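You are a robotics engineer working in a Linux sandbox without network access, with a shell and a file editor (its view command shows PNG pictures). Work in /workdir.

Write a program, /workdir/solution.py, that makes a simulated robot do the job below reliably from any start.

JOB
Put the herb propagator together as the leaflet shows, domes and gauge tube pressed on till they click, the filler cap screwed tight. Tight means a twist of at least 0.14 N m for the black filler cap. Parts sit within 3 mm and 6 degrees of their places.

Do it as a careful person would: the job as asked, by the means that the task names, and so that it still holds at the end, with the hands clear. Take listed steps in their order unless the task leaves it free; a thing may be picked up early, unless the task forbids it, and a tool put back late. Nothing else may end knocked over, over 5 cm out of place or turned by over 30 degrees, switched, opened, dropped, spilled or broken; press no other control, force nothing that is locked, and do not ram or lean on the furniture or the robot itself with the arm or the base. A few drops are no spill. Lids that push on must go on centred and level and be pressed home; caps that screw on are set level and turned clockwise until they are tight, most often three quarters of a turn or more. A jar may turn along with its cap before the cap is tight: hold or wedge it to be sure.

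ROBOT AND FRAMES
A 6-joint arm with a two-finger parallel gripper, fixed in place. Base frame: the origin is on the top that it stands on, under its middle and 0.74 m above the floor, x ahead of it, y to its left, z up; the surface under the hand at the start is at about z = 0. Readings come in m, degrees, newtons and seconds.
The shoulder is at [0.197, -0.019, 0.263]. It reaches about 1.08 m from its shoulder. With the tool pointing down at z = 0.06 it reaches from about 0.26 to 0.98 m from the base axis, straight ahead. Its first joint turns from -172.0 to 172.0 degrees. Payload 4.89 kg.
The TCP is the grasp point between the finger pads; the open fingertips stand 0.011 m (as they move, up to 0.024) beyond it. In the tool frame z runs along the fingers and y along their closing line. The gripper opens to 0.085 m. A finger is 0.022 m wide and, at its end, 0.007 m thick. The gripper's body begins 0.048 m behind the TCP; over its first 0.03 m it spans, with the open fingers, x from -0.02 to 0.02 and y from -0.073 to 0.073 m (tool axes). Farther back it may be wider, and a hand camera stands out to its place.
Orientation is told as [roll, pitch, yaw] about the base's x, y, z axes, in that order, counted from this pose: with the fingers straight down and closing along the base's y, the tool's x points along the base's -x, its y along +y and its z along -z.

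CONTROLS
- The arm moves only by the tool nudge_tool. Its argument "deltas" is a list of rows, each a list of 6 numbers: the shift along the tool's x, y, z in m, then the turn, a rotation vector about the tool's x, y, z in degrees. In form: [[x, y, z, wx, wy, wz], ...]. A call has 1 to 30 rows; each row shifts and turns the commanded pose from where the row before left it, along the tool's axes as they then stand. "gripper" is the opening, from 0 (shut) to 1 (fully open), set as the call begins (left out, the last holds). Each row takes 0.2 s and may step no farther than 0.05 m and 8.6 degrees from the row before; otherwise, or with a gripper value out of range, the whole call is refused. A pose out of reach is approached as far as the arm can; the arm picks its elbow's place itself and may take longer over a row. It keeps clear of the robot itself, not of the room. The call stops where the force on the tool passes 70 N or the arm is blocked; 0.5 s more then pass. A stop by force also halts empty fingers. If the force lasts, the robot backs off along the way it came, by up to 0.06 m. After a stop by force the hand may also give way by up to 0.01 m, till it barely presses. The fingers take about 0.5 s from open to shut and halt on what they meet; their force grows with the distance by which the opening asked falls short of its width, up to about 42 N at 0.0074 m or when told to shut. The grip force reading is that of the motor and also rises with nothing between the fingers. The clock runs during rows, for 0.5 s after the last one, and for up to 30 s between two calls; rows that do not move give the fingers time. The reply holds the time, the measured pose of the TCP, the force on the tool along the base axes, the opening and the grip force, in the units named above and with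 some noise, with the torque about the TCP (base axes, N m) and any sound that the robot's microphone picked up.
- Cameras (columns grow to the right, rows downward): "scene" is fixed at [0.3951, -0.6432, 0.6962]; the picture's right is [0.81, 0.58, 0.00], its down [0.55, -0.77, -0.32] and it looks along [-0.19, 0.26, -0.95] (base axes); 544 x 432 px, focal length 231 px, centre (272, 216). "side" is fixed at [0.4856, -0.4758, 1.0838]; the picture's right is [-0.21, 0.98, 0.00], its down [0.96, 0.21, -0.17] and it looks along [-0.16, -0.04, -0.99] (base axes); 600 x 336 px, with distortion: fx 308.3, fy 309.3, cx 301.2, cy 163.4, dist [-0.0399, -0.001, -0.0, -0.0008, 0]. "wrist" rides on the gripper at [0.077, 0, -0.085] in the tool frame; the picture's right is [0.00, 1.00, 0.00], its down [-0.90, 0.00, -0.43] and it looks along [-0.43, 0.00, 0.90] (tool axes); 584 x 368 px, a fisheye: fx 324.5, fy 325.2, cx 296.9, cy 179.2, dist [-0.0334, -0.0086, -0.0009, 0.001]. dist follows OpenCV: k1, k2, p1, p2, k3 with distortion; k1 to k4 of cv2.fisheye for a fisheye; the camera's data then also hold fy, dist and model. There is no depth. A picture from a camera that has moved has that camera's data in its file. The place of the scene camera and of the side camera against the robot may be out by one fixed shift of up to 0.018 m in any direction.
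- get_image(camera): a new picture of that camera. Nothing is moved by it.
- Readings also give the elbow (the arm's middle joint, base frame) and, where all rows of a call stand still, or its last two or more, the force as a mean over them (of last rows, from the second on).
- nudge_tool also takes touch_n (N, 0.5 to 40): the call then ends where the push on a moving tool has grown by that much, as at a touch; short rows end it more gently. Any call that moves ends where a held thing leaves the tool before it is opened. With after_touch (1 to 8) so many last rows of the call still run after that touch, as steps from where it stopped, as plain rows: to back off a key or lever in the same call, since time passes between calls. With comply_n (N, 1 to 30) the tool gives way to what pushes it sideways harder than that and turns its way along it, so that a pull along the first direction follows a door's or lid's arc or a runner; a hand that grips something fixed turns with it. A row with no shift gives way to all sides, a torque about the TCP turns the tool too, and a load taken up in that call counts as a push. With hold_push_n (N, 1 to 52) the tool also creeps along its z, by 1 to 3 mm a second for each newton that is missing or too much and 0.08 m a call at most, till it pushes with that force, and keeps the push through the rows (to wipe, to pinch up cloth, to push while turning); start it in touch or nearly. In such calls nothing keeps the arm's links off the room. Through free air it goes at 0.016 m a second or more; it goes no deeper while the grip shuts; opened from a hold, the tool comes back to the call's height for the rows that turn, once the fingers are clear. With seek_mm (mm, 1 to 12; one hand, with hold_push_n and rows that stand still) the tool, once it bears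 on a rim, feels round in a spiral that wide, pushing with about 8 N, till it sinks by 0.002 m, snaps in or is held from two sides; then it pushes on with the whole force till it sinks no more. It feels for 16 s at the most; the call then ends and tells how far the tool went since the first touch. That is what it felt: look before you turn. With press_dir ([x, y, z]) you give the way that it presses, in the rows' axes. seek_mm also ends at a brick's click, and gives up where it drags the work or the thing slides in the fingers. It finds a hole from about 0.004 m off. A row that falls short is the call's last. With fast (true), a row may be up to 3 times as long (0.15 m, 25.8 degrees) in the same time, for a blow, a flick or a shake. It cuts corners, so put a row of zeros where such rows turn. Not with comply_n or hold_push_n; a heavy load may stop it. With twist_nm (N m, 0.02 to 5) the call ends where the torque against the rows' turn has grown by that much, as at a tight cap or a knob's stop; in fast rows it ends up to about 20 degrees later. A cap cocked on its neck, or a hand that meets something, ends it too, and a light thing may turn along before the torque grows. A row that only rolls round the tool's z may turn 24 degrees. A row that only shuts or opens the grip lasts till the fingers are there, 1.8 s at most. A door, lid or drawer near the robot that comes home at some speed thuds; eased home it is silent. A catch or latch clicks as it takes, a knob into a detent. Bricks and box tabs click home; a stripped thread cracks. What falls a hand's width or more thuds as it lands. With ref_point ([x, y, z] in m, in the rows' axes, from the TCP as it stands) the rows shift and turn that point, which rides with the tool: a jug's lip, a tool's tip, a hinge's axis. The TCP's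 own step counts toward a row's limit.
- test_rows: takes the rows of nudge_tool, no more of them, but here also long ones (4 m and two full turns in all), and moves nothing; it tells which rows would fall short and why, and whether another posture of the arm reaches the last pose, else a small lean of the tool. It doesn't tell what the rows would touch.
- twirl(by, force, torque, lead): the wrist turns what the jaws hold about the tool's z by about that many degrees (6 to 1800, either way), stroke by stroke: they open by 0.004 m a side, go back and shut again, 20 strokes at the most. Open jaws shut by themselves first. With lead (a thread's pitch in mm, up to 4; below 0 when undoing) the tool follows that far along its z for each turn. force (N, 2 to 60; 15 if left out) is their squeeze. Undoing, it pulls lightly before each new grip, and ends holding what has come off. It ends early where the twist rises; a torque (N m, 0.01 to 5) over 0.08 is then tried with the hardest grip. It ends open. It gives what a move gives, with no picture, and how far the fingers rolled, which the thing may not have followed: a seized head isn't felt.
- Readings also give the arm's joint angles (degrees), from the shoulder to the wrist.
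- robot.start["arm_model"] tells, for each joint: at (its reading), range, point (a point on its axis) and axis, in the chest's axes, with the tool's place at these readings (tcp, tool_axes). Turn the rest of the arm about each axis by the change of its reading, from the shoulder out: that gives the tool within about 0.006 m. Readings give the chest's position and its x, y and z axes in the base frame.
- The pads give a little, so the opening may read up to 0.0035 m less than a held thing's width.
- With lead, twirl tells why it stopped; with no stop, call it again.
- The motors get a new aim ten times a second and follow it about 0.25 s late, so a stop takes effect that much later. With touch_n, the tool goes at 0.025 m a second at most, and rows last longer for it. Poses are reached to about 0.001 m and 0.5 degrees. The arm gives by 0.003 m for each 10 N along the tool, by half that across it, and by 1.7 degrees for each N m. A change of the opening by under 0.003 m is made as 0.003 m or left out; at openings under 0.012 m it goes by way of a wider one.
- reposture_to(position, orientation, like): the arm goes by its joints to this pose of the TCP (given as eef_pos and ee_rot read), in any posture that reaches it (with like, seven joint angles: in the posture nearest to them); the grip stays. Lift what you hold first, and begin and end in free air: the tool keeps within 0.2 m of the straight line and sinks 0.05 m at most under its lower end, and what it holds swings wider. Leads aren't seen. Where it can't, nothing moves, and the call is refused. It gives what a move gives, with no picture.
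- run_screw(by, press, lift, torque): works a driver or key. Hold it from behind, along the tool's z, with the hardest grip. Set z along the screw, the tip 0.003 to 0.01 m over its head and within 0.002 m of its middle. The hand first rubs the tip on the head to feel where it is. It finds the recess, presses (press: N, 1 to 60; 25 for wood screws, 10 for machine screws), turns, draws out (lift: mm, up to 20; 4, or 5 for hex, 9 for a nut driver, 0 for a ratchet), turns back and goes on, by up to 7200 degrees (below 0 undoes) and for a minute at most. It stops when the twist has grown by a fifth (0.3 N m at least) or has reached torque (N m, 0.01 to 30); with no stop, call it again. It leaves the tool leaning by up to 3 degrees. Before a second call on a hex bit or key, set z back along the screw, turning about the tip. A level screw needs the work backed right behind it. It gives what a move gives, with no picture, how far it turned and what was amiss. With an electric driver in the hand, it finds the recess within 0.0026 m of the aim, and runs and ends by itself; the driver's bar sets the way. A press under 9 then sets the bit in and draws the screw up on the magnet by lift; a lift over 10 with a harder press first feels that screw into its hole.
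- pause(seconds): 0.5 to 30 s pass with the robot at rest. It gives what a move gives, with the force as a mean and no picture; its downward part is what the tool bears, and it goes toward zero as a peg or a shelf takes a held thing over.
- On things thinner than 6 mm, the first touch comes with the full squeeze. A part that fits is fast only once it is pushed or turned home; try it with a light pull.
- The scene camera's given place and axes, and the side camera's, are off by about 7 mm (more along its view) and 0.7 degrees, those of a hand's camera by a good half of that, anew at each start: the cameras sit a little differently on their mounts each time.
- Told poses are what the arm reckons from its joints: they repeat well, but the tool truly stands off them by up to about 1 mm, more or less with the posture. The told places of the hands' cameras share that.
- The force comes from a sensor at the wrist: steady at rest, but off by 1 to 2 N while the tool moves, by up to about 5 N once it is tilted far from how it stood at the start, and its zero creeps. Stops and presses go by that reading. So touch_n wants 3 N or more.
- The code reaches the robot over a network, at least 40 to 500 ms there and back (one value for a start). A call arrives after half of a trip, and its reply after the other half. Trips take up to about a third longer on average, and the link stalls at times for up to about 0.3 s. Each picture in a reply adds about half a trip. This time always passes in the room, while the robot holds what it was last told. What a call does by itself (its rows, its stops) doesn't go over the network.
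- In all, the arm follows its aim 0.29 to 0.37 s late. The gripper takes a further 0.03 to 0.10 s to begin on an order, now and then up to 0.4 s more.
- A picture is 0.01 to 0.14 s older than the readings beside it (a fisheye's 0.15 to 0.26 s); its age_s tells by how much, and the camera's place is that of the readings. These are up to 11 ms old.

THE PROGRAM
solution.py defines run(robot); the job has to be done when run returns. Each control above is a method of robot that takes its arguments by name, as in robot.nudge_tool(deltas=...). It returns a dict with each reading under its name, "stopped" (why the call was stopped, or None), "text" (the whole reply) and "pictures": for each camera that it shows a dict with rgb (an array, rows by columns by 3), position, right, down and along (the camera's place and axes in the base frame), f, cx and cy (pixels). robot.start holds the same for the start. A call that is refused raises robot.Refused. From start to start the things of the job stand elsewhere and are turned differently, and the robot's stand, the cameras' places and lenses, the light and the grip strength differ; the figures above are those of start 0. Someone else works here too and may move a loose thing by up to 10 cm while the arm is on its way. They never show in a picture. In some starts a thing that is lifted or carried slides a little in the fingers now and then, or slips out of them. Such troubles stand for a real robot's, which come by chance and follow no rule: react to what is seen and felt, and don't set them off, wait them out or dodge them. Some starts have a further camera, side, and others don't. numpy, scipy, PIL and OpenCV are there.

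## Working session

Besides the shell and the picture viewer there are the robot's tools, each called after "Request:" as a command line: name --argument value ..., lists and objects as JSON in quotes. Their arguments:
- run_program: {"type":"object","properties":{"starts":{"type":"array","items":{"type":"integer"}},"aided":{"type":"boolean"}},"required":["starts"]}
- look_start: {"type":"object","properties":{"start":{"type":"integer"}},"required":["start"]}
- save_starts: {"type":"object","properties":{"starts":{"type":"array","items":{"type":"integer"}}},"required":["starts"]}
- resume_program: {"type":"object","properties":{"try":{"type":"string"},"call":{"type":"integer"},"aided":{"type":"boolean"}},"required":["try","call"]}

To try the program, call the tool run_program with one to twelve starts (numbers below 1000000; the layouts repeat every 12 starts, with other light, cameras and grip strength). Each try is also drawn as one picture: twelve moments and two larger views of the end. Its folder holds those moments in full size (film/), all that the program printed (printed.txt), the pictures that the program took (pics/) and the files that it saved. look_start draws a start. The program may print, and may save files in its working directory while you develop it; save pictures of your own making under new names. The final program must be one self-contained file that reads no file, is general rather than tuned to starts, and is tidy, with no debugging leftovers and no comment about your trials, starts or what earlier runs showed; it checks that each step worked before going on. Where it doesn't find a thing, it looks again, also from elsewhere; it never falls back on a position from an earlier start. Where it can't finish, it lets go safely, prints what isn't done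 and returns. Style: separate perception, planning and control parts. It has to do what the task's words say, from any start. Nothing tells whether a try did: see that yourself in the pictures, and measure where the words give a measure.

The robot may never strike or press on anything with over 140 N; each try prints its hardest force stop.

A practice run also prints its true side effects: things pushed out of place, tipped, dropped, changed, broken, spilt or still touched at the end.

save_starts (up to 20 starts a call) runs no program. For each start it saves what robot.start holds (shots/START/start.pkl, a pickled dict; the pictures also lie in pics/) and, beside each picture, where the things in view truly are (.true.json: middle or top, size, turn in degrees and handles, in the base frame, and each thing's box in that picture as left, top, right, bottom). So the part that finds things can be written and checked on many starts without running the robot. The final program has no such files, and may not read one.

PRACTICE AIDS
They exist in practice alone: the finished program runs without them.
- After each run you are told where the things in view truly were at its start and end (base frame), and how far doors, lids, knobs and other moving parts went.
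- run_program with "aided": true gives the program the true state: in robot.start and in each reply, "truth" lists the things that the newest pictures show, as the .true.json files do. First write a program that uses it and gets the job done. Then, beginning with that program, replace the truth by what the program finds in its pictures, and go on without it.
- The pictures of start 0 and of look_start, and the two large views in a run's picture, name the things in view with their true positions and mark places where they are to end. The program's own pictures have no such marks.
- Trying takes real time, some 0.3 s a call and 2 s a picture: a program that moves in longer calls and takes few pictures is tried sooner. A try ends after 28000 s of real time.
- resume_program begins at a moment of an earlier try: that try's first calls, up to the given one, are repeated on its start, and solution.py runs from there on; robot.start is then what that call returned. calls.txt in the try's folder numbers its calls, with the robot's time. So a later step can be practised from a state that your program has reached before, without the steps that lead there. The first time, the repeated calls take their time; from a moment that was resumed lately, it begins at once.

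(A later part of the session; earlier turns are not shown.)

```bash
cd /workdir; cat src/3_*.py
```

```text
# ======================================================================================================
# Perception
# ======================================================================================================

# Each material spans a line, from pale to deep, in the plane of log(R / G) and log(G / B).
HUES = {WOOD: ((0.135, 0.18), (0.27, 0.48)), PALE: ((-0.07, -0.08), (0.05, 0.07)),
        GREEN: ((-0.12, 0.09), (-0.65, 0.4)), BLUE: ((-0.22, -0.17), (-0.6, -0.35)),
        YELLOW: ((0.1, 0.31), (0.3, 1.6)), ORANGE: ((0.36, 0.28), (0.7, 1.3)), RED: ((0.5, 0.12), (1.4, 0.7))}
WOOD_HUE = np.float32([0.18, 0.25])
PLAN_PIXEL, PLAN_REACH = 0.002, 0.8
MOUNT_SPREAD = (0.004, 0.004, 0.005, 0.4, 0.4, 0.3)
LEAST_SUPPORT = 0.37                # the share of its outline that must meet an edge for a thing to count as seen


def classify_colours(rgb):
    """Names the material at each pixel, with the wooden top as the reference for cast and brightness."""
    log = np.log(cv2.GaussianBlur(rgb.astype(np.float32), (0, 0), 0.7) + 8)
    hue, light = log[..., :2] - log[..., 1:], log.mean(2)
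    woody = (hue[..., 0] > 0.08) & (hue[..., 0] < 0.32) & (hue[..., 1] > np.maximum(0.13, 0.9 * hue[..., 0]))
    woody &= light > 4.55
    wood, level = (np.median(hue[woody], 0), np.median(light[woody])) if woody.mean() > 0.02 else (WOOD_HUE, 5.0)
    white = (wood - WOOD_HUE) / 2
    for radius in (0.09, 0.05):
        near = (np.linalg.norm(hue - white, axis=2) < radius) & (light > level - 0.2)
        white = (hue[near].sum(0) + 200 * white) / (near.sum() + 200)
    hue = np.float32((hue - white) * np.clip(np.linalg.norm(WOOD_HUE) / np.linalg.norm(wood - white), 0.85, 1.2))
    gaps = []
    for pale, deep in np.float32(list(HUES.values())):
        share = np.clip((hue - pale) @ (deep - pale) / ((deep - pale) ** 2).sum(), 0, 1)
        gaps.append(((hue - pale - share[..., None] * (deep - pale)) ** 2).sum(2))
    labels = np.uint8(list(HUES))[np.argmin(gaps, 0)]
    # Sheen bleaches the wood, so grey is told from it by the warmth of the wood nearby.
    warmth = hue @ unit(WOOD_HUE)
    plain = (labels == WOOD) | (labels == PALE)
    bare = np.float32(plain & (warmth > 0.1))
    nearby = (cv2.blur(warmth * bare, (61, 61)) + 0.003) / (cv2.blur(bare, (61, 61)) + 0.01)
    labels[plain] = np.where(warmth > np.minimum(0.55 * nearby, 0.155), WOOD, PALE)[plain]
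    labels[(labels == PALE) & (light < level - 0.3)] = DARK
    labels[plain & (light < level - 0.9)] = DARK
    return labels


class View:
    """A picture and the camera that took it. The camera's axes are right, down and along."""

    def __init__(self, picture, mount=np.eye(4), opening=None):
        self.picture, self.mount, self.opening = picture, mount, opening
        self.height, self.width = picture["rgb"].shape[:2]
        self.told = shift(*picture["position"])
        axes = np.array([picture[name] for name in ("right", "down", "along")]).T
        self.told[:3, :3] = Rotation.from_matrix(axes).as_matrix()

    def remount(self, mount):
        self.mount = mount
        for derived in ("plan", "blind"):
            self.__dict__.pop(derived, None)

    @property
    def camera(self):
        return self.told @ self.mount

    @property
    def eye(self):
        return self.camera[:3, 3]

    def project(self, points):
        """The pixels of points; those behind the camera land far outside the picture."""
        x, y, z = np.moveaxis(carry(inverse(self.camera), points), -1, 0)
        lens, off_axis = self.picture.get("dist"), np.maximum(np.hypot(x, y), 1e-9)
        if self.picture.get("model") == "fisheye":
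            angle = np.arctan2(off_axis, z)
            radius = angle * np.polyval([*lens[3::-1], 1], angle ** 2)
        else:
            radius = off_axis / np.maximum(z, 1e-6)
            if lens is not None:
                radius = radius * np.polyval([lens[4], lens[1], lens[0], 1], np.minimum(radius, 2) ** 2)
        scale = np.where(z > 0.1 * off_axis, radius, 10) / off_axis
        focal = self.picture["f"], self.picture.get("fy", self.picture["f"])
        return np.stack([x * scale, y * scale], -1) * focal + (self.picture["cx"], self.picture["cy"])

    @cached_property
    def blind(self):
        """The pixels that show the fingers or the picture's border."""
        mask = np.ones((self.height, self.width), np.uint8)
        mask[3:-3, 3:-3] = 0
        if self.opening is not None:
            balls = hand_balls(round(self.opening, 3))
            centres = carry(self.told @ inverse(CAMERA_IN_TOOL), balls[:, :3])
            sizes = 1.3 * balls[:, 3] * self.picture["f"] / np.linalg.norm(centres - self.eye, axis=1) + 3
            for (column, row), size in zip(self.project(centres), sizes):
                cv2.circle(mask, (int(column), int(row)), int(size), 1, -1)
        return mask

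    def cover(self, thing):
        """Leaves out what a thing hides in this picture, so that it does not matter where it goes later."""
        outline = self.project(carry(thing.pose, thing.shape.surface)).clip(-2000, 2000)
        cv2.fillConvexPoly(self.blind, cv2.convexHull(outline.round().astype(np.int32)), 1)

    def shows(self, points):
        column, row = np.moveaxis(self.project(points).round().astype(int), -1, 0)
        return self.blind[row.clip(0, self.height - 1), column.clip(0, self.width - 1)] == 0

    @cached_property
    def tones(self):
        lab = cv2.cvtColor(self.picture["rgb"].astype(np.float32) / 255, cv2.COLOR_RGB2Lab)
        return cv2.GaussianBlur(lab, (0, 0), 0.7) * np.float32([1, 2, 2])

    @cached_property
    def plan(self):
        return Plan(self)


class Plan:
    """A picture's materials, cast onto the table top as seen from the camera."""

    def __init__(self, view):
        self.eye = view.eye.copy()
        reach = min(PLAN_REACH, 2.6 * self.eye[2])
        self.origin = self.eye[:2] - reach
        ticks = np.arange(0, 2 * reach, PLAN_PIXEL)
        x, y = np.meshgrid(self.origin[0] + ticks, self.origin[1] + ticks)
        pixels = view.project(np.stack([x, y, 0 * x], -1)).astype(np.float32)
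        labels = np.where(view.blind, HIDDEN, classify_colours(view.picture["rgb"])).astype(np.uint8)
        self.labels = cv2.remap(labels, pixels, None, cv2.INTER_NEAREST, borderValue=HIDDEN)

    def cast(self, points):
        """The plan's pixels behind points."""
        drop = self.eye[2] / np.maximum(self.eye[2] - points[..., 2:], 0.12 * self.eye[2])
        return (self.eye[:2] + (points[..., :2] - self.eye[:2]) * drop - self.origin) / PLAN_PIXEL

    def at(self, labels, points):
        """The materials that are seen at a table of points."""
        return cv2.remap(labels, np.float32(self.cast(points)), None, cv2.INTER_NEAREST, borderValue=HIDDEN)

    def place(self, pixel, height):
        """The point at this height that is seen against a pixel of the plan."""
        ground = self.origin + np.asarray(pixel) * PLAN_PIXEL
        return ground + (self.eye[:2] - ground) * height / self.eye[2]

    def without(self, things):
        """The materials, with all that these things cover marked as hidden."""
        labels = self.labels.copy()
        for thing in things:
            for solid in [solid for solid, _ in thing.shape.paint] or thing.shape.solids:
                hull = cv2.convexHull(self.cast(carry(thing.pose, solid.corners)).round().astype(np.int32))
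                cv2.fillConvexPoly(labels, hull, HIDDEN)
                cv2.polylines(labels, [hull], True, HIDDEN, 3)
        return labels


def sights_of(views, known):
    """Each view's plan, and its materials where no known thing covers them."""
    return [(view.plan, view.plan.without(known)) for view in views]


def window(labels, low, size):
    """A part of a plan, hidden where it runs over the border."""
    move = np.float32([[1, 0, -low[0]], [0, 1, -low[1]]])
    return cv2.warpAffine(labels, move, tuple(map(int, size)), flags=cv2.INTER_NEAREST, borderValue=HIDDEN)


def match_colours(plan, labels, shape, pose, reach):
    """Slides the shape's coloured silhouette over the plan. Returns the best agreement (0 to 1) and pose."""
    stride = 1 + int(shape.radius / 0.07)
    pieces = [(carry(pose, solid.corners), colours) for solid, colours in shape.seen_at(pose).paint]
    height, key_colours = pieces[0][0][:, 2].mean(), pieces[0][1]
    pieces.sort(key=lambda piece: piece[0][:, 2].mean() - 0.01 * np.linalg.norm(piece[0].mean(0) - plan.eye))
    hulls = [plan.cast(corners) / stride for corners, _ in pieces]
    low = np.floor(np.min([hull.min(0) for hull in hulls], 0)) - 5
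    size = (np.max([hull.max(0) for hull in hulls], 0) - low + 6).astype(int)
    groups = list({colours for _, colours in pieces})
    drawing = np.zeros(size[::-1], np.uint8)
    for hull, (_, colours) in zip(hulls, pieces):
        points = cv2.convexHull(((hull - low) * 8).round().astype(np.int32))
        cv2.fillConvexPoly(drawing, points, 1 + groups.index(colours), shift=3)
    body = np.uint8(drawing > 0)
    surround = cv2.dilate(body, np.ones((9, 9))) - cv2.dilate(body, np.ones((3, 3)))
    slack = int(reach / PLAN_PIXEL / stride) + 1
    seen = window(labels, (low - slack) * stride, (size + 2 * slack) * stride)[::stride, ::stride]
    visible = np.float32(seen != HIDDEN)

    def share(values, mask, doubt):
        """The mean of the values under the mask; hidden pixels count a little, at the doubtful value."""
        mask = np.float32(mask)
        known = cv2.matchTemplate(visible, mask, cv2.TM_CCORR)
        unknown = 0.35 * (mask.sum() - known)
        return (cv2.matchTemplate(np.float32(values), mask, cv2.TM_CCORR) + doubt * unknown) / (known + unknown)

    masks = [(colours, drawing == 1 + index) for index, colours in enumerate(groups) if colours]
    masks = [(colours, mask) for colours, mask in masks if mask.sum() > 3]
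    inside = np.average([share(np.isin(seen, colours), mask, 0.0) for colours, mask in masks], 0,
                        [mask.sum() ** 0.25 for _, mask in masks])
    apart = np.where(seen == WOOD, 1.0, 0.5) * ~np.isin(seen, (*key_colours, HIDDEN))
    scores = inside * share(apart, surround, 0.6)
    row, column = np.unravel_index(scores.argmax(), scores.shape)
    offset = (np.array([column, row]) - slack) * stride * PLAN_PIXEL * (1 - height / plan.eye[2])
    return float(scores[row, column]), shift(*offset) @ pose


def match_turned(plan, labels, shape, attitude, place, reach, floor=0.0):
    """The best match of a shape that lies near a place, over all its headings."""
    if shape.spin == 0 and lean(attitude) < 1:
        _, pose = match_colours(plan, labels, shape, shape.resting(attitude, *place, floor), reach)
        return match_colours(plan, labels, shape, pose, 0.3 * shape.radius)
    step = 10 if shape.radius > 0.07 else 15
    best = max((match_colours(plan, labels, shape, shape.resting(turn(z=angle) @ attitude, *place, floor), reach)
                for angle in range(0, 360 // max(shape.spin, 1), step)), key=lambda match: match[0])
    for angle in (step / 2, step / 4, step / 8):
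        centre = shift(*carry(best[1], shape.middle))
        turned = [centre @ turn(z=sign * angle) @ inverse(centre) @ best[1] for sign in (-1, 0, 1)]
        best = max((match_colours(plan, labels, shape, pose, 0.15 * shape.radius) for pose in turned),
                   key=lambda match: match[0])
    return best


def colour_spots(plan, labels, shape, pose, count):
    """Places where the key colour of a shape that lies like this stands out in a patch of about its size."""
    solid, colours = shape.seen_at(pose).paint[0]
    spread = np.sqrt(np.prod(np.ptp(solid.corners, axis=0)[:2])) / PLAN_PIXEL / 2 / 2.5
    mask = cv2.resize(np.float32(labels == colours[0]), None, fx=0.5, fy=0.5, interpolation=cv2.INTER_AREA)
    strength = cv2.GaussianBlur(mask, (0, 0), spread) - cv2.GaussianBlur(mask, (0, 0), 2.2 * spread)
    peaks = np.argwhere((strength == cv2.dilate(strength, np.ones((int(3 * spread) | 1,) * 2))) & (strength > 0.05))
    peaks = peaks[np.argsort(-strength[tuple(peaks.T)])]
    height = carry(pose, solid.corners)[:, 2].mean()
    return [plan.place(2 * peak[::-1] + 0.5, height) for peak in peaks[:count]]


def colour_agreement(sights, shape, pose):
    """How well the plans bear out a shape at a pose (0 to 1), the near and clear ones counting most."""
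    points, scores, weights = carry(pose, shape.surface), [0.0], [1e-3]
    for plan, labels in sights:
        shown = np.mean(plan.at(labels, points[None]) != HIDDEN)
        if shown > 0.2:
            scores.append(match_colours(plan, labels, shape, pose, 0.006 + 0.03 * shape.radius)[0])
            weights.append(shown ** 2 / np.sum((plan.eye - points.mean(0)) ** 2))
    return np.average(scores, weights=weights)


def detect(sights, shape, attitude, near=None, reach=np.inf, floor=0.0):
    """Matches (agreement, pose) of a shape that lies in an attitude, the best first and one for each place."""
    matches = []
    for plan, labels in sights:
        spots = colour_spots(plan, labels, shape, shape.resting(attitude, 0, 0, floor), 20)
        spots = [spot for spot in spots if near is None or np.linalg.norm(spot - near[:2]) < reach + shape.radius]
        for spot in spots[:3 if shape.radius > 0.12 else 8]:
            score, pose = match_turned(plan, labels, shape, attitude, spot, 0.75 * shape.radius, floor)
            if score > 0.15:
                matches.append((colour_agreement(sights, shape, pose), pose))
    found = []
    for agreement, pose in sorted(matches, key=lambda match: -match[0]):
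        middle = carry(pose, shape.middle)
        if all(np.linalg.norm(middle - carry(other, shape.middle)) > shape.radius for _, other in found):
            found.append((agreement, pose))
    return found


def detect_leaflet(sights):
    """The best match (agreement, pose) of the easel, whose foot is a straight pale edge on the wood."""
    poses = [np.eye(4)]
    for plan, labels in sights:
        border = np.uint8(labels == PALE) & cv2.dilate(np.uint8(labels == WOOD), np.ones((5, 5)))
        lines = cv2.HoughLinesP(border, 1, np.radians(0.5), 50, minLineLength=50, maxLineGap=10)
        for ends in () if lines is None else plan.origin + PLAN_PIXEL * lines.reshape(-1, 2, 2):
            for side in (90, -90):
                foot = shift(*ends.mean(0)) @ turn(z=heading(ends[1] - ends[0]) + side)
                poses += [foot @ shift(y=along) for along in np.arange(-0.17, 0.17, 0.008)]
    poses, scores = np.array(poses), 1.0
    for marks, colours in leaflet_marks():
        points = np.einsum("pij,mj->pmi", poses[:, :3, :3], marks) + poses[:, None, :3, 3]
        seen = np.hstack([plan.at(labels, points) for plan, labels in sights])
        scores = scores * (np.isin(seen, colours).sum(1) + 0.1 * len(marks)) / ((seen != HIDDEN).sum(1) + 0.4 * len(marks))
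    return scores.max() ** 0.5, poses[scores.argmax()]


def bareness_under(plans, points):
    """Under what share of the points the plans show the bare wooden top."""
    seen = np.array([plan.at(plan.labels, points[None] * (1, 1, 0))[0] for plan in plans])
    return (seen == WOOD).any(0).mean()


def bareness(plans, spot, radius):
    """How much of the square round a spot is bare."""
    ticks = np.linspace(-0.8, 0.8, 7) * radius
    return bareness_under(plans, np.array(list(product(spot[0] + ticks, spot[1] + ticks, [0]))))


def cap_pose_by_mouth(view, pose):
    """The cap's pose, turned over if need be: its open face is dark within the rim. None if no face shows."""
    facing = unit(carry(inverse(pose), view.eye) - CAP.middle)[2]
    if abs(facing) < 0.3:
        return None
    circles = [carry(pose, CAP.solids[0].circle(radius * MM, 0.016 * (facing > 0), 24)[0]) for radius in (12.5, 16)]
    tones = cv2.remap(view.tones, np.float32(view.project(circles)), None, cv2.INTER_LINEAR)
    within, rim = np.median(tones[..., 0], 1)
    return pose @ CAP_OVER if (within < 0.55 * rim) == (facing > 0) else pose


def in_sight(points, eye, things):
    """Which points no thing hides from the eye."""
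    steps = np.r_[np.arange(1.5, 20, 1.5), np.arange(20, 100, 4), np.arange(100, 400, 12)] * MM
    lengths = np.linalg.norm(eye - points, axis=1)
    rays = points[:, None] + np.minimum(steps, lengths[:, None])[..., None] * unit(eye - points)[:, None]
    free = np.ones(len(points), bool)
    for thing in things:
        free[free] = thing.distance(rays[free], 0.0).min(1, initial=1.0) > -0.4 * MM
    return free


class Trace:
    """How strongly a picture shows an edge at each offset across points of a thing's predicted outline."""
    STEP = 0.5

    def __init__(self, view, thing, others, reach):
        eye = carry(inverse(thing.pose), view.eye)
        lines = [line for solid in thing.shape.seen_at(thing.pose).edges for line in solid.outline(eye)]
        edge_count = sum(len(points) for points, _ in lines)
        for radius, height in thing.shape.bands:
            points, outward = thing.shape.solids[0].circle(radius * MM, height * MM, 40)
            facing = (unit(eye - points) * outward).sum(1) > 0.25
            lines.append((points[facing], np.cross((0, 0, 1), outward[facing])))
        points = carry(thing.pose, np.concatenate([points for points, _ in lines]))
        ways = np.concatenate([ways for _, ways in lines]) @ thing.pose[:3, :3].T
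        wanted = view.shows(points) & (abs((unit(view.eye - points) * ways).sum(1)) < 0.94)
        wanted[wanted] = in_sight(points[wanted], view.eye, [thing] + [other for other in others if other is not thing])
        self.points, self.is_band = points[wanted], (np.arange(len(points)) >= edge_count)[wanted]
        pixels = view.project(self.points)
        along = unit(view.project(self.points + 1e-4 * ways[wanted]) - pixels)
        across = along[:, ::-1] * (-1, 1)
        self.gradient = np.stack([((view.project(self.points + step) - pixels) * across).sum(1) / 1e-5
                                  for step in 1e-5 * np.eye(3)], 1)
        self.offsets = np.arange(-reach, reach + self.STEP, self.STEP)
        self.strength = np.zeros((len(pixels), len(self.offsets)))
        if len(pixels):
            self.measure(view, pixels, along, across)

    def measure(self, view, pixels, along, across):
        offsets = np.r_[self.offsets[0] - self.STEP * np.arange(4, 0, -1), self.offsets,
                        self.offsets[-1] + self.STEP * np.arange(1, 5)]
        grid = pixels[:, None] + offsets[:, None] * across[:, None]
        tones = np.mean([cv2.remap(view.tones, np.float32(grid + step * along[:, None]), None, cv2.INTER_CUBIC,
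                                   borderMode=cv2.BORDER_REPLICATE) for step in (-2, -1, 0, 1, 2)], 0)
        steps = np.linalg.norm(tones[:, 6:-2] - tones[:, 2:-6], axis=2)
        dips = np.maximum(np.minimum(tones[:, 8:, 0], tones[:, :-8, 0]) - tones[:, 4:-4, 0], 0)
        self.strength = np.where(self.is_band[:, None], 2 * dips, steps)

    def jacobian(self, frame):
        """How many pixels each point moves across its edge as the thing shifts and turns in this frame."""
        torque = np.cross(self.points - frame[:3, 3], self.gradient) * np.radians(1)
        return np.hstack([self.gradient @ frame[:3, :3], torque @ frame[:3, :3]])


def solve_edges(traces, jacobian, spread, used):
    """The step that lays the outlines onto the pictures' edges, and which of their points then meet one.

    spread is how far each unknown may be off, and used how far it has been moved already.
    """
    offsets, strength = traces[0].offsets, np.concatenate([trace.strength for trace in traces])
    votes = strength ** 2 / (strength ** 2 + 8.0 ** 2)
    rows, random = np.arange(len(strength)), np.random.default_rng(0)
    scaled, step = jacobian * spread, np.zeros(len(spread))
    used = used / np.maximum(spread, 1e-12)
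    width = min(1.0, 0.6 * offsets[-1] / max(np.sqrt((scaled ** 2).sum(1).mean()), 1e-9))
    for narrowing in (1.0, 0.5, 0.25):
        trials = step + width * narrowing * np.vstack([0 * step, random.normal(size=(600, len(step)))])
        columns = ((trials @ scaled.T - offsets[0]) / Trace.STEP).round().astype(int)
        gains = votes[rows, columns.clip(0, len(offsets) - 1)] * ((columns >= 0) & (columns < len(offsets)))
        step = trials[(gains.sum(1) - 0.004 * len(rows) * ((trials + used) ** 2).sum(1)).argmax()]
    before, peak, after = strength[:, :-2], strength[:, 1:-1], strength[:, 2:]
    is_peak = (peak >= before) & (peak > after) & (peak > 3.0)
    places = offsets[1:-1] + Trace.STEP * 0.5 * (before - after) / np.minimum(before - 2 * peak + after, -1e-6)
    for scale in (1.5, 1.0, 0.7, 0.5, 0.5):
        misses = places - (scaled @ step)[:, None]
        trust = is_peak * votes[:, 1:-1] / (1 + (misses / scale) ** 2) ** 2
        chosen = trust.argmax(1)
        miss, weight = misses[rows, chosen] * is_peak[rows, chosen], trust[rows, chosen]
        normal = scaled.T @ (scaled * weight[:, None]) + np.eye(len(step))
        step = step + np.linalg.solve(normal, scaled.T @ (weight * miss) - step - used)
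    tolerance = np.concatenate([np.maximum(1.1, 0.35 * MM * np.linalg.norm(trace.gradient, axis=1)) for trace in traces])
    return step * spread, is_peak[rows, chosen] & (abs(miss) < tolerance)


def support_of(thing, traces, agrees):
    """The share of the outlines in sight that met an edge; less for a long thing whose ends are not there."""
    support = agrees.sum() / (len(agrees) + 4)
    lengthwise = (unit(np.concatenate([trace.gradient for trace in traces])) @ thing.pose[:3, 0]) ** 2
    ends = (lengthwise @ agrees + support) / (lengthwise.sum() + 1)
    return min(support, 1.5 * ends) if thing.shape.spin else support


@dataclass
class Group:
    """Things that move as one, and how far they may be off along and about the axes of a frame."""
    things: list
    frame: np.ndarray
    spread: tuple


def fit_edges(views, groups, others, reaches, mount_spread=(0,) * 6):
    """Moves the groups, and if asked the camera on its mount, onto the edges that the views show.

    Each round searches a reach in pixels. Returns how well the edges support the outcome.
    """
    spread = np.concatenate([group.spread for group in groups] + [mount_spread]).astype(float)
    used = np.zeros(len(spread))
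    for reach in reaches:
        traces, blocks = [], []
        for view, (index, group) in product(views, enumerate(groups)):
            for thing in group.things:
                trace = Trace(view, thing, others, reach)
                block = np.zeros((len(trace.points), len(spread)))
                block[:, 6 * index:6 * index + 6] = trace.jacobian(group.frame)
                block[:, -6:] = -trace.jacobian(view.camera)
                traces.append(trace)
                blocks.append(block)
        if sum(map(len, blocks)) < 8:
            return 0.0
        step, agrees = solve_edges(traces, np.vstack(blocks), spread, used)
        used += step
        for index, group in enumerate(groups):
            move = group.frame @ displacement(step[6 * index:6 * index + 6]) @ inverse(group.frame)
            group.frame = move @ group.frame
            for thing in group.things:
                thing.pose = move @ thing.pose
        for view in views:
            if any(mount_spread):
                view.remount(view.mount @ displacement(step[-6:]))
    return support_of(groups[0].things[0], traces, agrees)


def on_level(shifted, turned):
    """The spread of a thing that can only slide and turn on what it stands on."""
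    return shifted, shifted, 0, 0, 0, turned


@dataclass
class Guess:
    """How things may have moved since they were last seen."""
    spread: tuple                   # along and about level axes
    reaches: tuple                  # in pixels, round by round
    handicap: float = 0.0           # by how much it must fit better than a smaller move


STANDING = [Guess(on_level(0.0006, 0.3), (4, 3)), Guess(on_level(0.0025, 1.5), (16, 6, 3), 0.15)]
IN_PLAY = [Guess(on_level(0.0006, 0.15), (4, 3)), Guess(on_level(0.0018, 0.5), (14, 6, 3), 0.08)]
SNUG = [Guess(on_level(0.0004, 0.1), (3, 3))]
ASKEW = STANDING + [Guess((0.003, 0.003, 0.003, 4, 4, 2), (20, 8, 3), 0.2)]
HELD = [Guess((0.0001, 0.0004, 0.0006, 0.25, 0.1, 0.3), (6, 3)),
        Guess((0.0001, 0.0004, 0.004, 0.25, 0.1, 0.3), (24, 6, 3), 0.08),
        Guess((0.002, 0.0005, 0.003, 0.5, 3, 0.7), (14, 6, 3), 0.24),
        Guess((0.009, 0.001, 0.009, 1.5, 9, 2), (40, 14, 6, 3), 0.33)]


class Scene:
    """Where everything stands, as far as the pictures have shown."""

    def __init__(self):
        self.mount = np.eye(4)                      # how the hand camera sits off its told place
        self.things = list(STAND)
        self.assembly = {}                          # the trough and all in it, each with what it sits on
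        self.plans = set()                          # what has been seen of the top

    def others(self, *things):
        return [other for other in self.things if other.pose is not None and other not in things]

    def with_riders(self, thing):
        """A thing and all that sits on it."""
        return [thing, *chain(*(self.with_riders(part) for part, base in self.assembly.items() if base is thing))]

    def fit(self, views, things, spread, frame, reaches):
        """Lays things that move as one onto their edges; returns the share of the outline that met one."""
        return fit_edges(views, [Group(things, frame, spread)], self.others(), reaches)

    def settle(self, views, things, guesses, frame=None):
        """Follows things that move as one by the guess that best explains the views; returns its rating."""
        before, best, poses = [thing.pose for thing in things], -1.0, None
        frame = shift(*things[0].middle) if frame is None else frame
        for guess in guesses:
            if best < 0.95 - guess.handicap:
                rating = self.fit(views, things, guess.spread, frame, guess.reaches) - guess.handicap
                if rating > best:
                    best, poses = rating, [thing.pose for thing in things]
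                set_poses(things, before)
        set_poses(things, poses if best > LEAST_SUPPORT else before)
        return best

    def follow_assembly(self, views, base):
        """Follows the assembly as a whole, then the deck within its play, and last the base of the next part."""
        whole = list(self.assembly)
        support = self.settle(views, whole, STANDING)
        decked = [part for deck in whole if deck.shape is DECK for part in self.with_riders(deck)]
        if decked and support > LEAST_SUPPORT:
            self.settle(views, [thing for thing in whole if thing not in decked], IN_PLAY)
            self.settle(views, decked, IN_PLAY)
            if base in decked[1:]:
                self.settle(views, self.with_riders(base), SNUG)
        return support

    def calibrate(self, far, near, trough):
        """Finds how the camera sits on the hand, and which way the trough points, from views all round it."""
        results = []
        for pose in (trough.pose, trough.pose @ turn(z=180)):
            trough.pose = pose
            far[0].remount(self.mount)
            for views in (far, far + near, far + near):
                for view in views:
                    view.remount(far[0].mount)
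                support = fit_edges(views, [Group([trough], trough.pose, on_level(0.006, 1))], self.others(),
                                    (16, 8, 3), MOUNT_SPREAD)
            results.append((support, trough.pose, far[0].mount))
        support, trough.pose, self.mount = max(results, key=lambda result: result[0])
        for view in far + near:
            view.remount(self.mount)
        return support

    def search(self, views, part, attitudes, reach=np.inf):
        """The best match (score, pose) of a part on the top, by its colours and then by its edges."""
        others, floor = self.others(part), 0.0
        if part in self.assembly:
            others, floor = self.others(*self.assembly), part.pose[2, 3]
        sights, best = sights_of(views, others), (0.0, None)
        self.plans.update(view.plan for view in views)
        near, poses = (part.middle, [part.pose]) if reach < np.inf else (None, [])
        for attitude in attitudes:
            matches = detect(sights, part.shape, attitude, near, reach, floor)
            poses += [pose for agreement, pose in matches[:3] if agreement > max(0.2, 0.6 * matches[0][0])]
        for pose in poses:
            centre = shift(*carry(pose, part.shape.middle))
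            for end_for_end in (0, 180) if part.shape.spin == 1 or lean(pose) > 45 else (0,):
                trial = Thing(part.name, part.shape, centre @ turn(z=end_for_end) @ inverse(centre) @ pose)
                spread = on_level(0.005, min(8, 0.3 / part.shape.radius))
                support = fit_edges(views, [Group([trial], centre, spread)], others, (14, 6, 3))
                score = np.sqrt(support * colour_agreement(sights, part.shape, trial.pose))
                best = max(best, (score, trial.pose), key=lambda match: match[0])
        return best


def set_poses(things, poses):
    for thing, pose in zip(things, poses):
        thing.pose = pose
```

```bash
cd /workdir; cat src/4_*.py
```

```text
# ======================================================================================================
# Planning
# ======================================================================================================

FIRST_JOINT = np.array([0.06, 0, 0.263])
UPPER_ARM, FOREARM, SIDE_STEP, WRIST_LINK, HAND_LENGTH = 0.425, 0.392, 0.134, 0.1, 0.242
JOINT_RANGE = np.array([(-122, -90, 16, -60, 15, -171), (116, 105, 159, 265, 165, 171)])
FOREARM_RADII = (0.062, 0.064, 0.064, 0.058, 0.05, 0.046, 0.05, 0.06, 0.069, 0.071, 0.064)
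FOREARM_PADDING = 0.02              # by so much these balls are wider than the forearm's tube
LINK_BALLS = [np.array([(0, 0.145, z, 0.078) for z in np.linspace(0, UPPER_ARM, 9)]),
              np.array([(0, 0.007, z, radius) for z, radius in zip(np.linspace(0, FOREARM, 11), FOREARM_RADII)]
                       + [(0, 0.05, 0, 0.062), (0, -0.02, FOREARM, 0.046)]),
              np.array([(0, -0.06, 0, 0.052)] + [(0, 0, z, 0.052) for z in (-0.02, 0.02, 0.06, 0.105)])]
ROW_LENGTH, ROW_ANGLE = 0.045, 8.0
APPROACH = 0.08                     # how far the hand stands back from a part to look at it
ROOM = 0.012                        # what is kept free round the robot on its way
TRAVEL_HEIGHT = 0.085               # hand and load pass over anything that stands loose on the top


def link_frames(joints):
    """The poses of the upper arm, the forearm, the wrist and the tool."""
    base, shoulder, elbow, pitch, sway, roll = joints
    upper = shift(*FIRST_JOINT) @ turn(z=base) @ turn(y=shoulder)
    fore = upper @ shift(z=UPPER_ARM) @ turn(y=elbow)
    wrist = fore @ shift(y=SIDE_STEP, z=FOREARM) @ turn(y=90 - pitch)
    tool = wrist @ shift(z=WRIST_LINK) @ turn(y=90) @ turn(x=sway - 90) @ turn(z=roll) @ shift(z=HAND_LENGTH)
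    return upper, fore, wrist, tool


def solve_joints(tool):
    """The joint angles, with the elbow up, that bring the tool to a pose; None if there are none."""
    wrist = carry(tool, (0, 0, -HAND_LENGTH)) - FIRST_JOINT
    if np.hypot(*wrist[:2]) < SIDE_STEP + 0.02:
        return None
    base = heading(wrist) - np.degrees(np.arcsin(SIDE_STEP / np.hypot(*wrist[:2])))
    across, _, fingers = (turn(z=-base) @ tool)[:3, :3].T
    link = unit(np.array([-fingers[2], 0, fingers[0]]))
    out, _, up = carry(turn(z=-base), wrist) - WRIST_LINK * link
    cosine = (out ** 2 + up ** 2 - UPPER_ARM ** 2 - FOREARM ** 2) / (2 * UPPER_ARM * FOREARM)
    if abs(cosine) > 1:
        return None
    elbow = np.degrees(np.arccos(cosine))
    shoulder = heading((up, out)) - heading((UPPER_ARM + FOREARM * cosine, FOREARM * np.sqrt(1 - cosine ** 2)))
    pitch = shoulder + elbow + heading(link[::2])
    roll = heading((-across @ link, across @ np.cross(link, fingers)))
    joints = np.array([(base + 180) % 360 - 180, shoulder, elbow, pitch, np.degrees(np.arccos(fingers[1])), roll])
    return joints if (joints >= JOINT_RANGE[0]).all() and (joints <= JOINT_RANGE[1]).all() else None


def placed(pose, balls):
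    return np.column_stack([carry(pose, balls[:, :3]), balls[:, 3]])


def least_gap(balls, obstacles):
    return min((thing.distance(balls[:, :3], 0.09) - balls[:, 3]).min() for thing in obstacles)


def gap_between(balls, others):
    return (np.linalg.norm(balls[:, None, :3] - others[:, :3], axis=2) - balls[:, 3:] - others[:, 3]).min()


def robot_gap(tools, opening, obstacles):
    """The least room round the hand and the arm over these poses of the tool; below 0 if one is out of reach."""
    hand, arm = [], []
    for tool in tools:
        joints = solve_joints(tool)
        if joints is None:
            return -1.0
        upper, fore, wrist = (placed(frame, balls) for frame, balls in zip(link_frames(joints), LINK_BALLS))
        body = placed(tool, WRIST_BALLS)
        if min(gap_between(body, upper), gap_between(body[3:], fore) + FOREARM_PADDING) < 0:
            return -1.0
        hand += [placed(tool, hand_balls(round(opening, 3))), body]
        arm += [upper[3:], fore, wrist]
    balls = np.concatenate(hand + arm)
    return min(least_gap(balls, obstacles), (balls[:, 2] - balls[:, 3]).min())


@dataclass
class Load:
    """A thing in the fingers."""
    thing: Thing
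    in_tool: np.ndarray
    width: float
    taken_at: np.ndarray = None     # the pose of the tool as the fingers shut
    as_taken: np.ndarray = None     # its pose in the tool before it was lifted

    @property
    def grip(self):
        return Grip(inverse(self.in_tool), self.width, 0.0)

    def gap(self, tools, obstacles):
        points = np.concatenate([carry(tool @ self.in_tool, self.thing.shape.surface) for tool in tools])
        return least_gap(np.column_stack([points, np.zeros(len(points))]), obstacles)


def straight_line(start, end, length=ROW_LENGTH, angle=ROW_ANGLE):
    """Poses, a row apart, from one pose (left out) to another."""
    step, (distance, swing) = difference(start, end), separation(start, end)
    count = 1 + int(max(distance / length, swing / angle))
    return [start @ displacement(step * index / count) for index in range(1, count + 1)]


def joint_line(start, end):
    """Poses, a row apart, along which all joints turn evenly; None if an end is out of reach."""
    first, last = solve_joints(start), solve_joints(end)
    if first is None or last is None:
        return None
    poses, share = [start], 0.0
    while share < 1:
        step = 1 - share
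        while True:
            pose = link_frames(first + (share + step) * (last - first))[-1]
            excess = max(np.divide(separation(poses[-1], pose), (ROW_LENGTH, ROW_ANGLE)))
            if excess <= 1 and step * abs(last - first).max() < 12:
                break
            step /= max(1.03 * excess, 1.1)
        poses.append(pose)
        share += step + 1e-9
    return poses[1:]


def routes(start, end, opening, obstacles, load=None):
    """Ways between two poses that keep well clear of everything, the lowest first; each is legs of poses."""
    def gap(poses):
        return min(robot_gap(poses, opening, obstacles), load.gap(poses, obstacles) if load else 1.0)

    def raised(pose, height, pull):
        lowest = carry(pose, hand_balls(round(opening, 3))[:, :3])[:, 2].min()
        if load:
            lowest = min(lowest, carry(pose @ load.in_tool, load.thing.shape.corners)[:, 2].min())
        outward = pose[:2, 3] - FIRST_JOINT[:2]
        return shift(*pull * (0.55 * unit(outward) - outward), max(0.0, height - lowest)) @ pose

    def room_at(pose):
        """The room to keep on the way from a pose that may itself have little."""
        room = gap([pose])
        return min(ROOM, room - 0.3 * abs(room) - 0.0003)

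    def climb(pose):
        """Short steps that lead from a tight place up and into the open."""
        steps = [shift(*0.012 * unit(np.array(way))) for way in product((-1, 0, 1), (-1, 0, 1), (0, 1)) if any(way)]
        steps += [shift(*FIRST_JOINT) @ turn(z=angle) @ shift(*-FIRST_JOINT) for angle in (1.5, -1.5)]
        poses, room = [pose], room_at(pose)
        while len(poses) < 25 and gap(straight_line(poses[-1], raised(poses[-1], TRAVEL_HEIGHT, 0), 0.02)) < ROOM:
            rated = [(gap([step @ poses[-1]]), step @ poses[-1]) for step in steps]
            least, best = max(rated, key=lambda option: min(option[0], 2 * ROOM) + 0.3 * option[1][2, 3])
            if least < room:
                break
            poses.append(best)
        return poses

    def way_up(poses, height, pull):
        top = raised(poses[-1], height, pull)
        return gap([top]) >= ROOM and gap(straight_line(poses[-1], top, 0.02)) >= room_at(poses[-1]) and [top]

    heights = TRAVEL_HEIGHT + np.array([0, 0.025, 0.05, 0.08, 0.12, 0.17, 0.25, 0.33])
    for cramped in (False, True):
        leaving, coming = (climb(pose) if cramped else [pose] for pose in (start, end))
        for height, pull in product(heights, (0, 0.25, 0.6)):
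            first = way_up(leaving, height, pull)
            last = first and way_up(coming, height, pull)
            middle = last and joint_line(*first, *last)
            if middle and gap(middle) >= ROOM:
                legs = [leaving[1:], *straight_legs(leaving[-1], *first), middle, *straight_legs(*last, coming[-1]),
                        coming[-2::-1]]
                yield [leg for leg in legs if leg]


def ways(start, end, *conditions):
    """A few routes between two poses, and then detours by a place in the open."""
    yield from islice(routes(start, end, *conditions), 5)
    ends = solve_joints(start), solve_joints(end)
    for share in (1.0, 0.75, 0.5) if all(joints is not None for joints in ends) else ():
        base, *_, roll = np.mean(ends, 0)
        halt = link_frames((share * base, 15, 100, 115, 90, roll))[-1]
        for there, onward in zip(routes(start, halt, *conditions), islice(routes(halt, end, *conditions), 1)):
            yield there + onward


def straight_legs(*corners):
    return [straight_line(start, end, 0.03) for start, end in zip(corners, corners[1:]) if not np.allclose(start, end)]


def standing_back(tool):
    return tool @ shift(z=-APPROACH)


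@dataclass(eq=False)
class Grip:
    pose: np.ndarray                # of the tool, in the part's frame
    width: float
    cost: float                     # how much less sure it is than the best one
    rough: bool = False             # then the part shifts as the fingers shut, and is only taken elsewhere


def both_ways(*tilts):
    return sorted({sign * tilt for tilt in tilts for sign in (1, -1)}, key=abs)


def grips(frame, width, depth, tilts, cost=0.0):
    """Grips that close along a frame's y, lean about it and reach a depth past its origin (millimetres)."""
    reach = shift(z=depth * MM - fingertip(width * MM))
    return [Grip(frame @ TOOL_DOWN @ turn(y=tilt) @ reach, width * MM, cost) for tilt in tilts]


def grips_down_to(floor, width, tilts, cost=0.0):
    """Grips on an upright round part that keep the pads' lowest corner at a height and near its axis."""
    def corner(tilt):
        side = 1 if tilt >= 0 else -1
        return shift(side * (PAD - 19 * abs(tilt) / 90) * MM, 0, floor * MM), shift(side * PAD * MM)

    return [Grip(low @ TOOL_DOWN @ turn(y=tilt) @ middle @ shift(z=-fingertip(width * MM)), width * MM, cost)
            for tilt in tilts for low, middle in [corner(tilt)]]


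def grips_across(height, width, past, tilts, cost=0.0):
    """Grips on a round part that may be lying: the pads' leading corner goes only so far past its axis."""
    return [grip for tilt, angle in zip(tilts, np.radians(np.abs(tilts)))
            for grip in grips(shift(z=height * MM), width, (past - PAD * abs(np.cos(angle))) / np.sin(angle), [tilt], cost)]


PAD = 11                            # half a finger's breadth, in millimetres
LEANS, ACROSS = both_ways(0, 10, 20, 30, 45, 60), both_ways(45, 60, 75, 90, 105, 120, 135)
WICK_BY_SIDE = [grip for x, side in product((0, 50, -50), (1, -1))
                for grip in grips(shift(x * MM, side * 17 * MM, 9.2 * MM) @ turn(x=-90 * side), 18.4, 14, [0])]
WICK_BY_END = grips(shift(75 * MM) @ turn(x=180), 34, 9.5, [60])
GRIPS = {
    WICK: [grip for x, depth in product((0, 30, -30, 60, -60), (9.5, 5.5))
           for grip in grips(shift(x * MM, 0, 18.5 * MM), 34, depth, LEANS[:9], abs(x) / 60 + (9.5 - depth) / 2)]
    + [replace(grip, rough=True) for x, roll in product((0, 40, -40), (12, -12))
       for grip in grips(shift(x * MM, 0, 18.5 * MM) @ turn(x=roll), 35, 9, LEANS[:3], 2 + abs(x) / 60)]
    + [grip for x in (0, 50, -50) for grip in grips(shift(x * MM) @ turn(x=180), 34, 9.5, LEANS[:7])]
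    + WICK_BY_SIDE + WICK_BY_END,
    FLOAT: grips_down_to(47, 6, LEANS + both_ways(75)) + grips_across(24, 6, 6, ACROSS[:8], 3)
    + [replace(grip, rough=True) for grip in grips(shift(z=7.4 * MM) @ turn(x=90), 14.8, -4.5, [0], 4)],
    DECK: [grip for side in (90, -90) for grip in grips(shift(7.5 * MM, 0, 19 * MM) @ turn(z=side), 29, 12, [0])]
    + [replace(grip, pose=shift(RING_PLACES[YELLOW] * MM) @ turn(z=side) @ grip.pose)
       for side in (0, 180, 30, 210, -30, 150) for grip in grips_down_to(8, 55.2, LEANS[:9], 2)],
    TUBE: grips_down_to(34, 24.6, LEANS[:5]) + grips_across(29, 24.6, 8, both_ways(30) + ACROSS)
    + grips_across(27, 24.6, 5, ACROSS, 3) + grips(shift(z=24 * MM) @ turn(x=90), 50, 3, [0], 2),
    CAP: grips_down_to(5, 35.6, LEANS) + grips(shift(z=8 * MM) @ turn(x=90), 16, 6, [0], 3)
    + [replace(grip, pose=CAP_OVER @ grip.pose) for grip in grips_down_to(5, 35.6, both_ways(30, 45, 60), 1)],
    DOME: grips_down_to(52.5, 14, LEANS + both_ways(75)) + grips_down_to(14, 53, both_ways(45, 60, 70, 78), 4)
    + grips_across(20, 53, 10, ACROSS[:8], 4),
    **{shape: grips_down_to(42.5, 56, LEANS + both_ways(75)) + grips_across(44, 56, 10, ACROSS[2:], 3)
       for shape in POTS.values()},
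}
GRIPS = {shape: [grip for grip in options if least_gap(placed(grip.pose, WRIST_BALLS), [Thing("", shape, np.eye(4))]) > 0]
         for shape, options in GRIPS.items()}       # the wrist and its camera keep clear of a long part
REACHING_ROOM, RELEASE_ROOM = 0.018, 0.006          # how much wider than the part the fingers open


@dataclass
class Site:
    """A pose at which a part is to be taken or left, and what limits the hand there."""
    part: Thing
    pose: np.ndarray
    obstacles: list
    leaving: bool = False           # then the part comes down from above, and the fingers open only a little
    is_seat: bool = False           # then the grip has to be sure, and upright enough to press
    shunned: list = ()              # poses of the tool that have gone wrong
    margin: float = 0.001           # the least room round the robot

    def opening(self, width):
        return min(width + (RELEASE_ROOM if self.leaving else REACHING_ROOM), FULL_OPENING)

    def gap(self, tool, width):
        """The least room round the robot as it comes and goes."""
        opening = self.opening(width)
        above = [shift(z=height) @ tool for height in (0, 0.03, 0.07)]
        least = 1.0
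        for tools, breadth in (([tool], opening), ([tool @ shift(z=-0.025), standing_back(tool)], opening),
                               (above if self.leaving else [tool], width)):
            least = least if least < 0 else min(least, robot_gap(tools, breadth, self.obstacles))
        return least

    def candidates(self, grip):
        """The poses (cost, tool) in reach that hold the part in a grip, the cheapest first."""
        rated = []
        for likeness in () if grip.rough and self.is_seat else self.part.shape.likenesses:
            tool = self.pose @ likeness @ grip.pose
            slant = lean(tool @ TOOL_DOWN)
            joints = solve_joints(tool) if slant <= (47 if self.is_seat else 80) else None
            if joints is not None:
                failures = sum((np.array(separation(tool, other)) < (0.015, 25)).all() for other in self.shunned)
                rated.append((grip.cost + (slant / 25) ** 2 + slant / 50 + (joints[5] / 200) ** 2 + 10 * failures, tool))
        return sorted(rated, key=lambda hold: hold[0])

    def hold(self, grip, budget=np.inf):
        """The cheapest (cost, tool) that holds the part in a grip and touches nothing; or None."""
        best = None
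        for cost, tool in self.candidates(grip):
            if cost >= budget:
                break
            gap = self.gap(tool, grip.width)
            cost += 0.006 / np.clip(gap, 1e-6, 0.02) - 0.3
            if gap > self.margin and cost < budget:
                best, budget = (cost, tool), cost
        return best


def plan_transfer(start, goal):
    """The grip, and the tool's pose at the start, that best take a part from one site to another; or None."""
    def least_cost(site, grip):
        return min((cost for cost, _ in site.candidates(grip)), default=np.inf)

    bounds = [(least_cost(start, grip), least_cost(goal, grip), grip) for grip in GRIPS[start.part.shape]]
    best, budget = None, np.inf
    for first, last, grip in sorted(bounds, key=lambda bound: bound[0] + bound[1]):
        pick = first + last < budget and start.hold(grip, budget - last)
        place = pick and goal.hold(grip, budget - pick[0])
        if place:
            best, budget = (grip, pick[1]), pick[0] + place[0]
    return best


def free_spots(plans, near, radius, obstacles):
    """Places on the bare top, clear of everything by a radius and with room for the arm, the nearest first."""
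    grid = np.array(list(product(np.arange(-0.8, 0.8, 0.04), repeat=2)))
    grid = grid[abs(np.linalg.norm(grid, axis=1) - 0.58) < 0.2] + FIRST_JOINT[:2]
    points = np.column_stack([grid, np.full(len(grid), 0.01)])
    points = points[np.min([thing.distance(points, radius) for thing in obstacles], 0) > radius]
    for x, y, _ in sorted(points, key=lambda point: np.linalg.norm(point - near)):
        hand = shift(x, y, 0.05) @ turn(z=heading((x, y))) @ TOOL_DOWN
        if bareness(plans, (x, y), radius) > 0.95 and robot_gap([hand], 0.05, obstacles) > 2 * ROOM:
            yield x, y


def resting_places(part, attitudes, plans, obstacles):
    """Poses in which a part can be put down on the bare top, clear of everything."""
    shape = part.shape
    spots = list(islice(free_spots(plans, part.middle, min(shape.radius, 0.05) + 0.04, obstacles), 0, 36, 4))
    for attitude, spot in product(attitudes, spots):
        for angle in (0,) if shape.spin == 0 and lean(attitude) < 1 else range(0, 360, 45):
            pose = shape.resting(turn(z=angle) @ attitude, *spot)
            points = carry(pose, shape.surface)
            if min(thing.distance(points).min() for thing in obstacles) > 0.025 and bareness_under(plans, points) > 0.95:
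                yield pose


def plan_stopover(start, goal, poses):
    """A site on the top where a part can be left, and taken again in a grip that suits its goal; or None."""
    firsts, lasts = ([grip for grip in GRIPS[start.part.shape] if site.hold(grip)] for site in (start, goal))
    for budget, pose in product((6, 12), poses if firsts and lasts else ()):
        stopover = replace(start, pose=pose, leaving=True)
        if any(replace(start, pose=pose).hold(grip, budget) for grip in lasts) and any(map(stopover.hold, firsts)):
            return stopover
    return None


def swivel(tool, pose):
    """The tool's poses that lay the wick down round its lower end, while its upper end turns in the fingers."""
    def about(point, angle):
        return shift(*point) @ turn(*angle * axis) @ shift(*-point)

    foot, head = sorted(carry(pose, [(-0.095, 0, 0), (0.095, 0, 0)]), key=lambda end: end[2])
    axis, pads = unit(np.cross(head - foot, (0, 0, -1))), carry(tool, (0, 0, 0.012))
    return [about(foot, angle) @ about(pads, -2 * angle) @ tool for angle in np.linspace(0, 38, 11)]


def plan_righting(sites):
    """The first of some sites with the wick aslant from which it can be laid down upright; or None."""
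    def suits(site, grip):
        hold = site.hold(grip)
        return hold and (grip in WICK_BY_SIDE or robot_gap(swivel(hold[1], site.pose), 0.04, site.obstacles) > 0)

    return next((site for site in sites if any(suits(site, grip) for grip in WICK_BY_SIDE + WICK_BY_END)), None)


def viewpoints(part, height, start, others):
    """Poses of the tool from which the hand camera looks down on a part from a height, the handiest first."""
    target, rated, now = part.middle, [], solve_joints(start)
    for side, slope, roll in product(range(0, 360, 30), (25.5, 5, 40, 55), (0, 45, -45, 90, -90)):
        camera = (shift(*target) @ turn(z=side) @ TOOL_DOWN @ turn(y=-slope) @ turn(z=90 + roll)
                  @ shift(z=-height / np.cos(np.radians(slope))))
        tool = camera @ inverse(CAMERA_IN_TOOL)
        joints = solve_joints(tool)
        if joints is not None:
            way = 0 if now is None else abs(joints - now).max()
            rated.append((lean(tool @ TOOL_DOWN) / 12 + (slope / 35) ** 2 + way / 120 + (joints[5] / 170) ** 2, tool))
    for _, tool in sorted(rated, key=lambda option: option[0]):
        if robot_gap([tool], FULL_OPENING, [part, *others]) > 0.015:
            if in_sight(np.array([target]), camera_place(tool), others)[0]:
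                yield tool


def handy(place):
    """The point on the top nearest to a place over which the arm is neither folded nor stretched."""
    outward = place[:2] - FIRST_JOINT[:2]
    return np.r_[FIRST_JOINT[:2] + unit(outward) * np.clip(np.linalg.norm(outward), 0.42, 0.7), 0]


def lookouts(place, height, start):
    """Four poses over a place, or as near it as is handy, that look to all sides."""
    over = shift(*handy(place)) @ shift(z=height)
    ahead = solve_joints(over @ turn(z=heading(place)) @ TOOL_DOWN)
    if ahead is None:
        return []
    poses = [over @ turn(z=ahead[0] - roll) @ TOOL_DOWN for roll in (-135, -45, 45, 135)]
    return sorted([poses, poses[::-1]], key=lambda order: abs(solve_joints(order[0]) - solve_joints(start))[5])[0]


def offsets_round(tool, radius=0.0016):
    """Level shifts that search round the tool's place, first where its camera judges worst, and lead back."""
    ahead = heading(tool[:3, 1]) + 90
    return [carry(turn(z=ahead + angle), (radius, 0, 0))[:2] for angle in (0, 180, 60, 240, 120, 300)] + [(0, 0)]


def nearest_likeness(shape, goal, pose):
    """Of all poses in which the shape looks as it does at the goal, the one nearest to a pose."""
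    relative = inverse(goal) @ pose
    angle = heading((relative[0, 0] + relative[1, 1], relative[1, 0] - relative[0, 1]))
    if shape.spin:
        angle = round(angle * shape.spin / 360) * 360 / shape.spin
    return goal @ turn(z=angle)


@dataclass
class Step:
    """One step of the leaflet. Heights count from the seat."""
    part: Thing
    base: Thing                     # what the part goes onto
    seat: tuple                     # its place there, in millimetres
    clear: float                    # at this height it is above all that it might meet
    near: float                     # and at this one just above what guides it
    fastening: str = None
    slack: float = 0.002            # if it bears higher than this, it has missed its seat

    @property
    def goal(self):
        return self.base.pose @ shift(*np.array(self.seat) * MM)


def leaflet_steps(trough):
    deck = Thing("pot deck", DECK)
    names = {ORANGE: "orange", YELLOW: "yellow", BLUE: "blue"}
    pots = {colour: Thing(f"{name} pot", POTS[colour]) for colour, name in names.items()}
    return [Step(Thing("wick bar", WICK), trough, (0, 0, 5.8), 0.07, 0.01),
            Step(Thing("float", FLOAT), trough, (135, 0, 6), 0.07, 0.01),
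            Step(deck, trough, (28.5, 0, 46.3), 0.06, 0.033, slack=0.003),
            Step(Thing("gauge tube", TUBE), deck, (COLLAR_PLACE, 0, 5.2), 0.045, 0.017, "click", 0.006),
            Step(Thing("filler cap", CAP), trough, (NECK_PLACE, 0, 61.3), 0.045, 0.016, "screw", 0.0035),
            *(Step(pot, deck, (RING_PLACES[colour], 0, -21.4), 0.065, 0.025, slack=0.003)
              for colour, pot in pots.items()),
            *(Step(Thing(f"dome of the {pot.name}", DOME), pot, (0, 0, 47), 0.045, 0.013, "click", 0.003)
              for pot in pots.values())]
```

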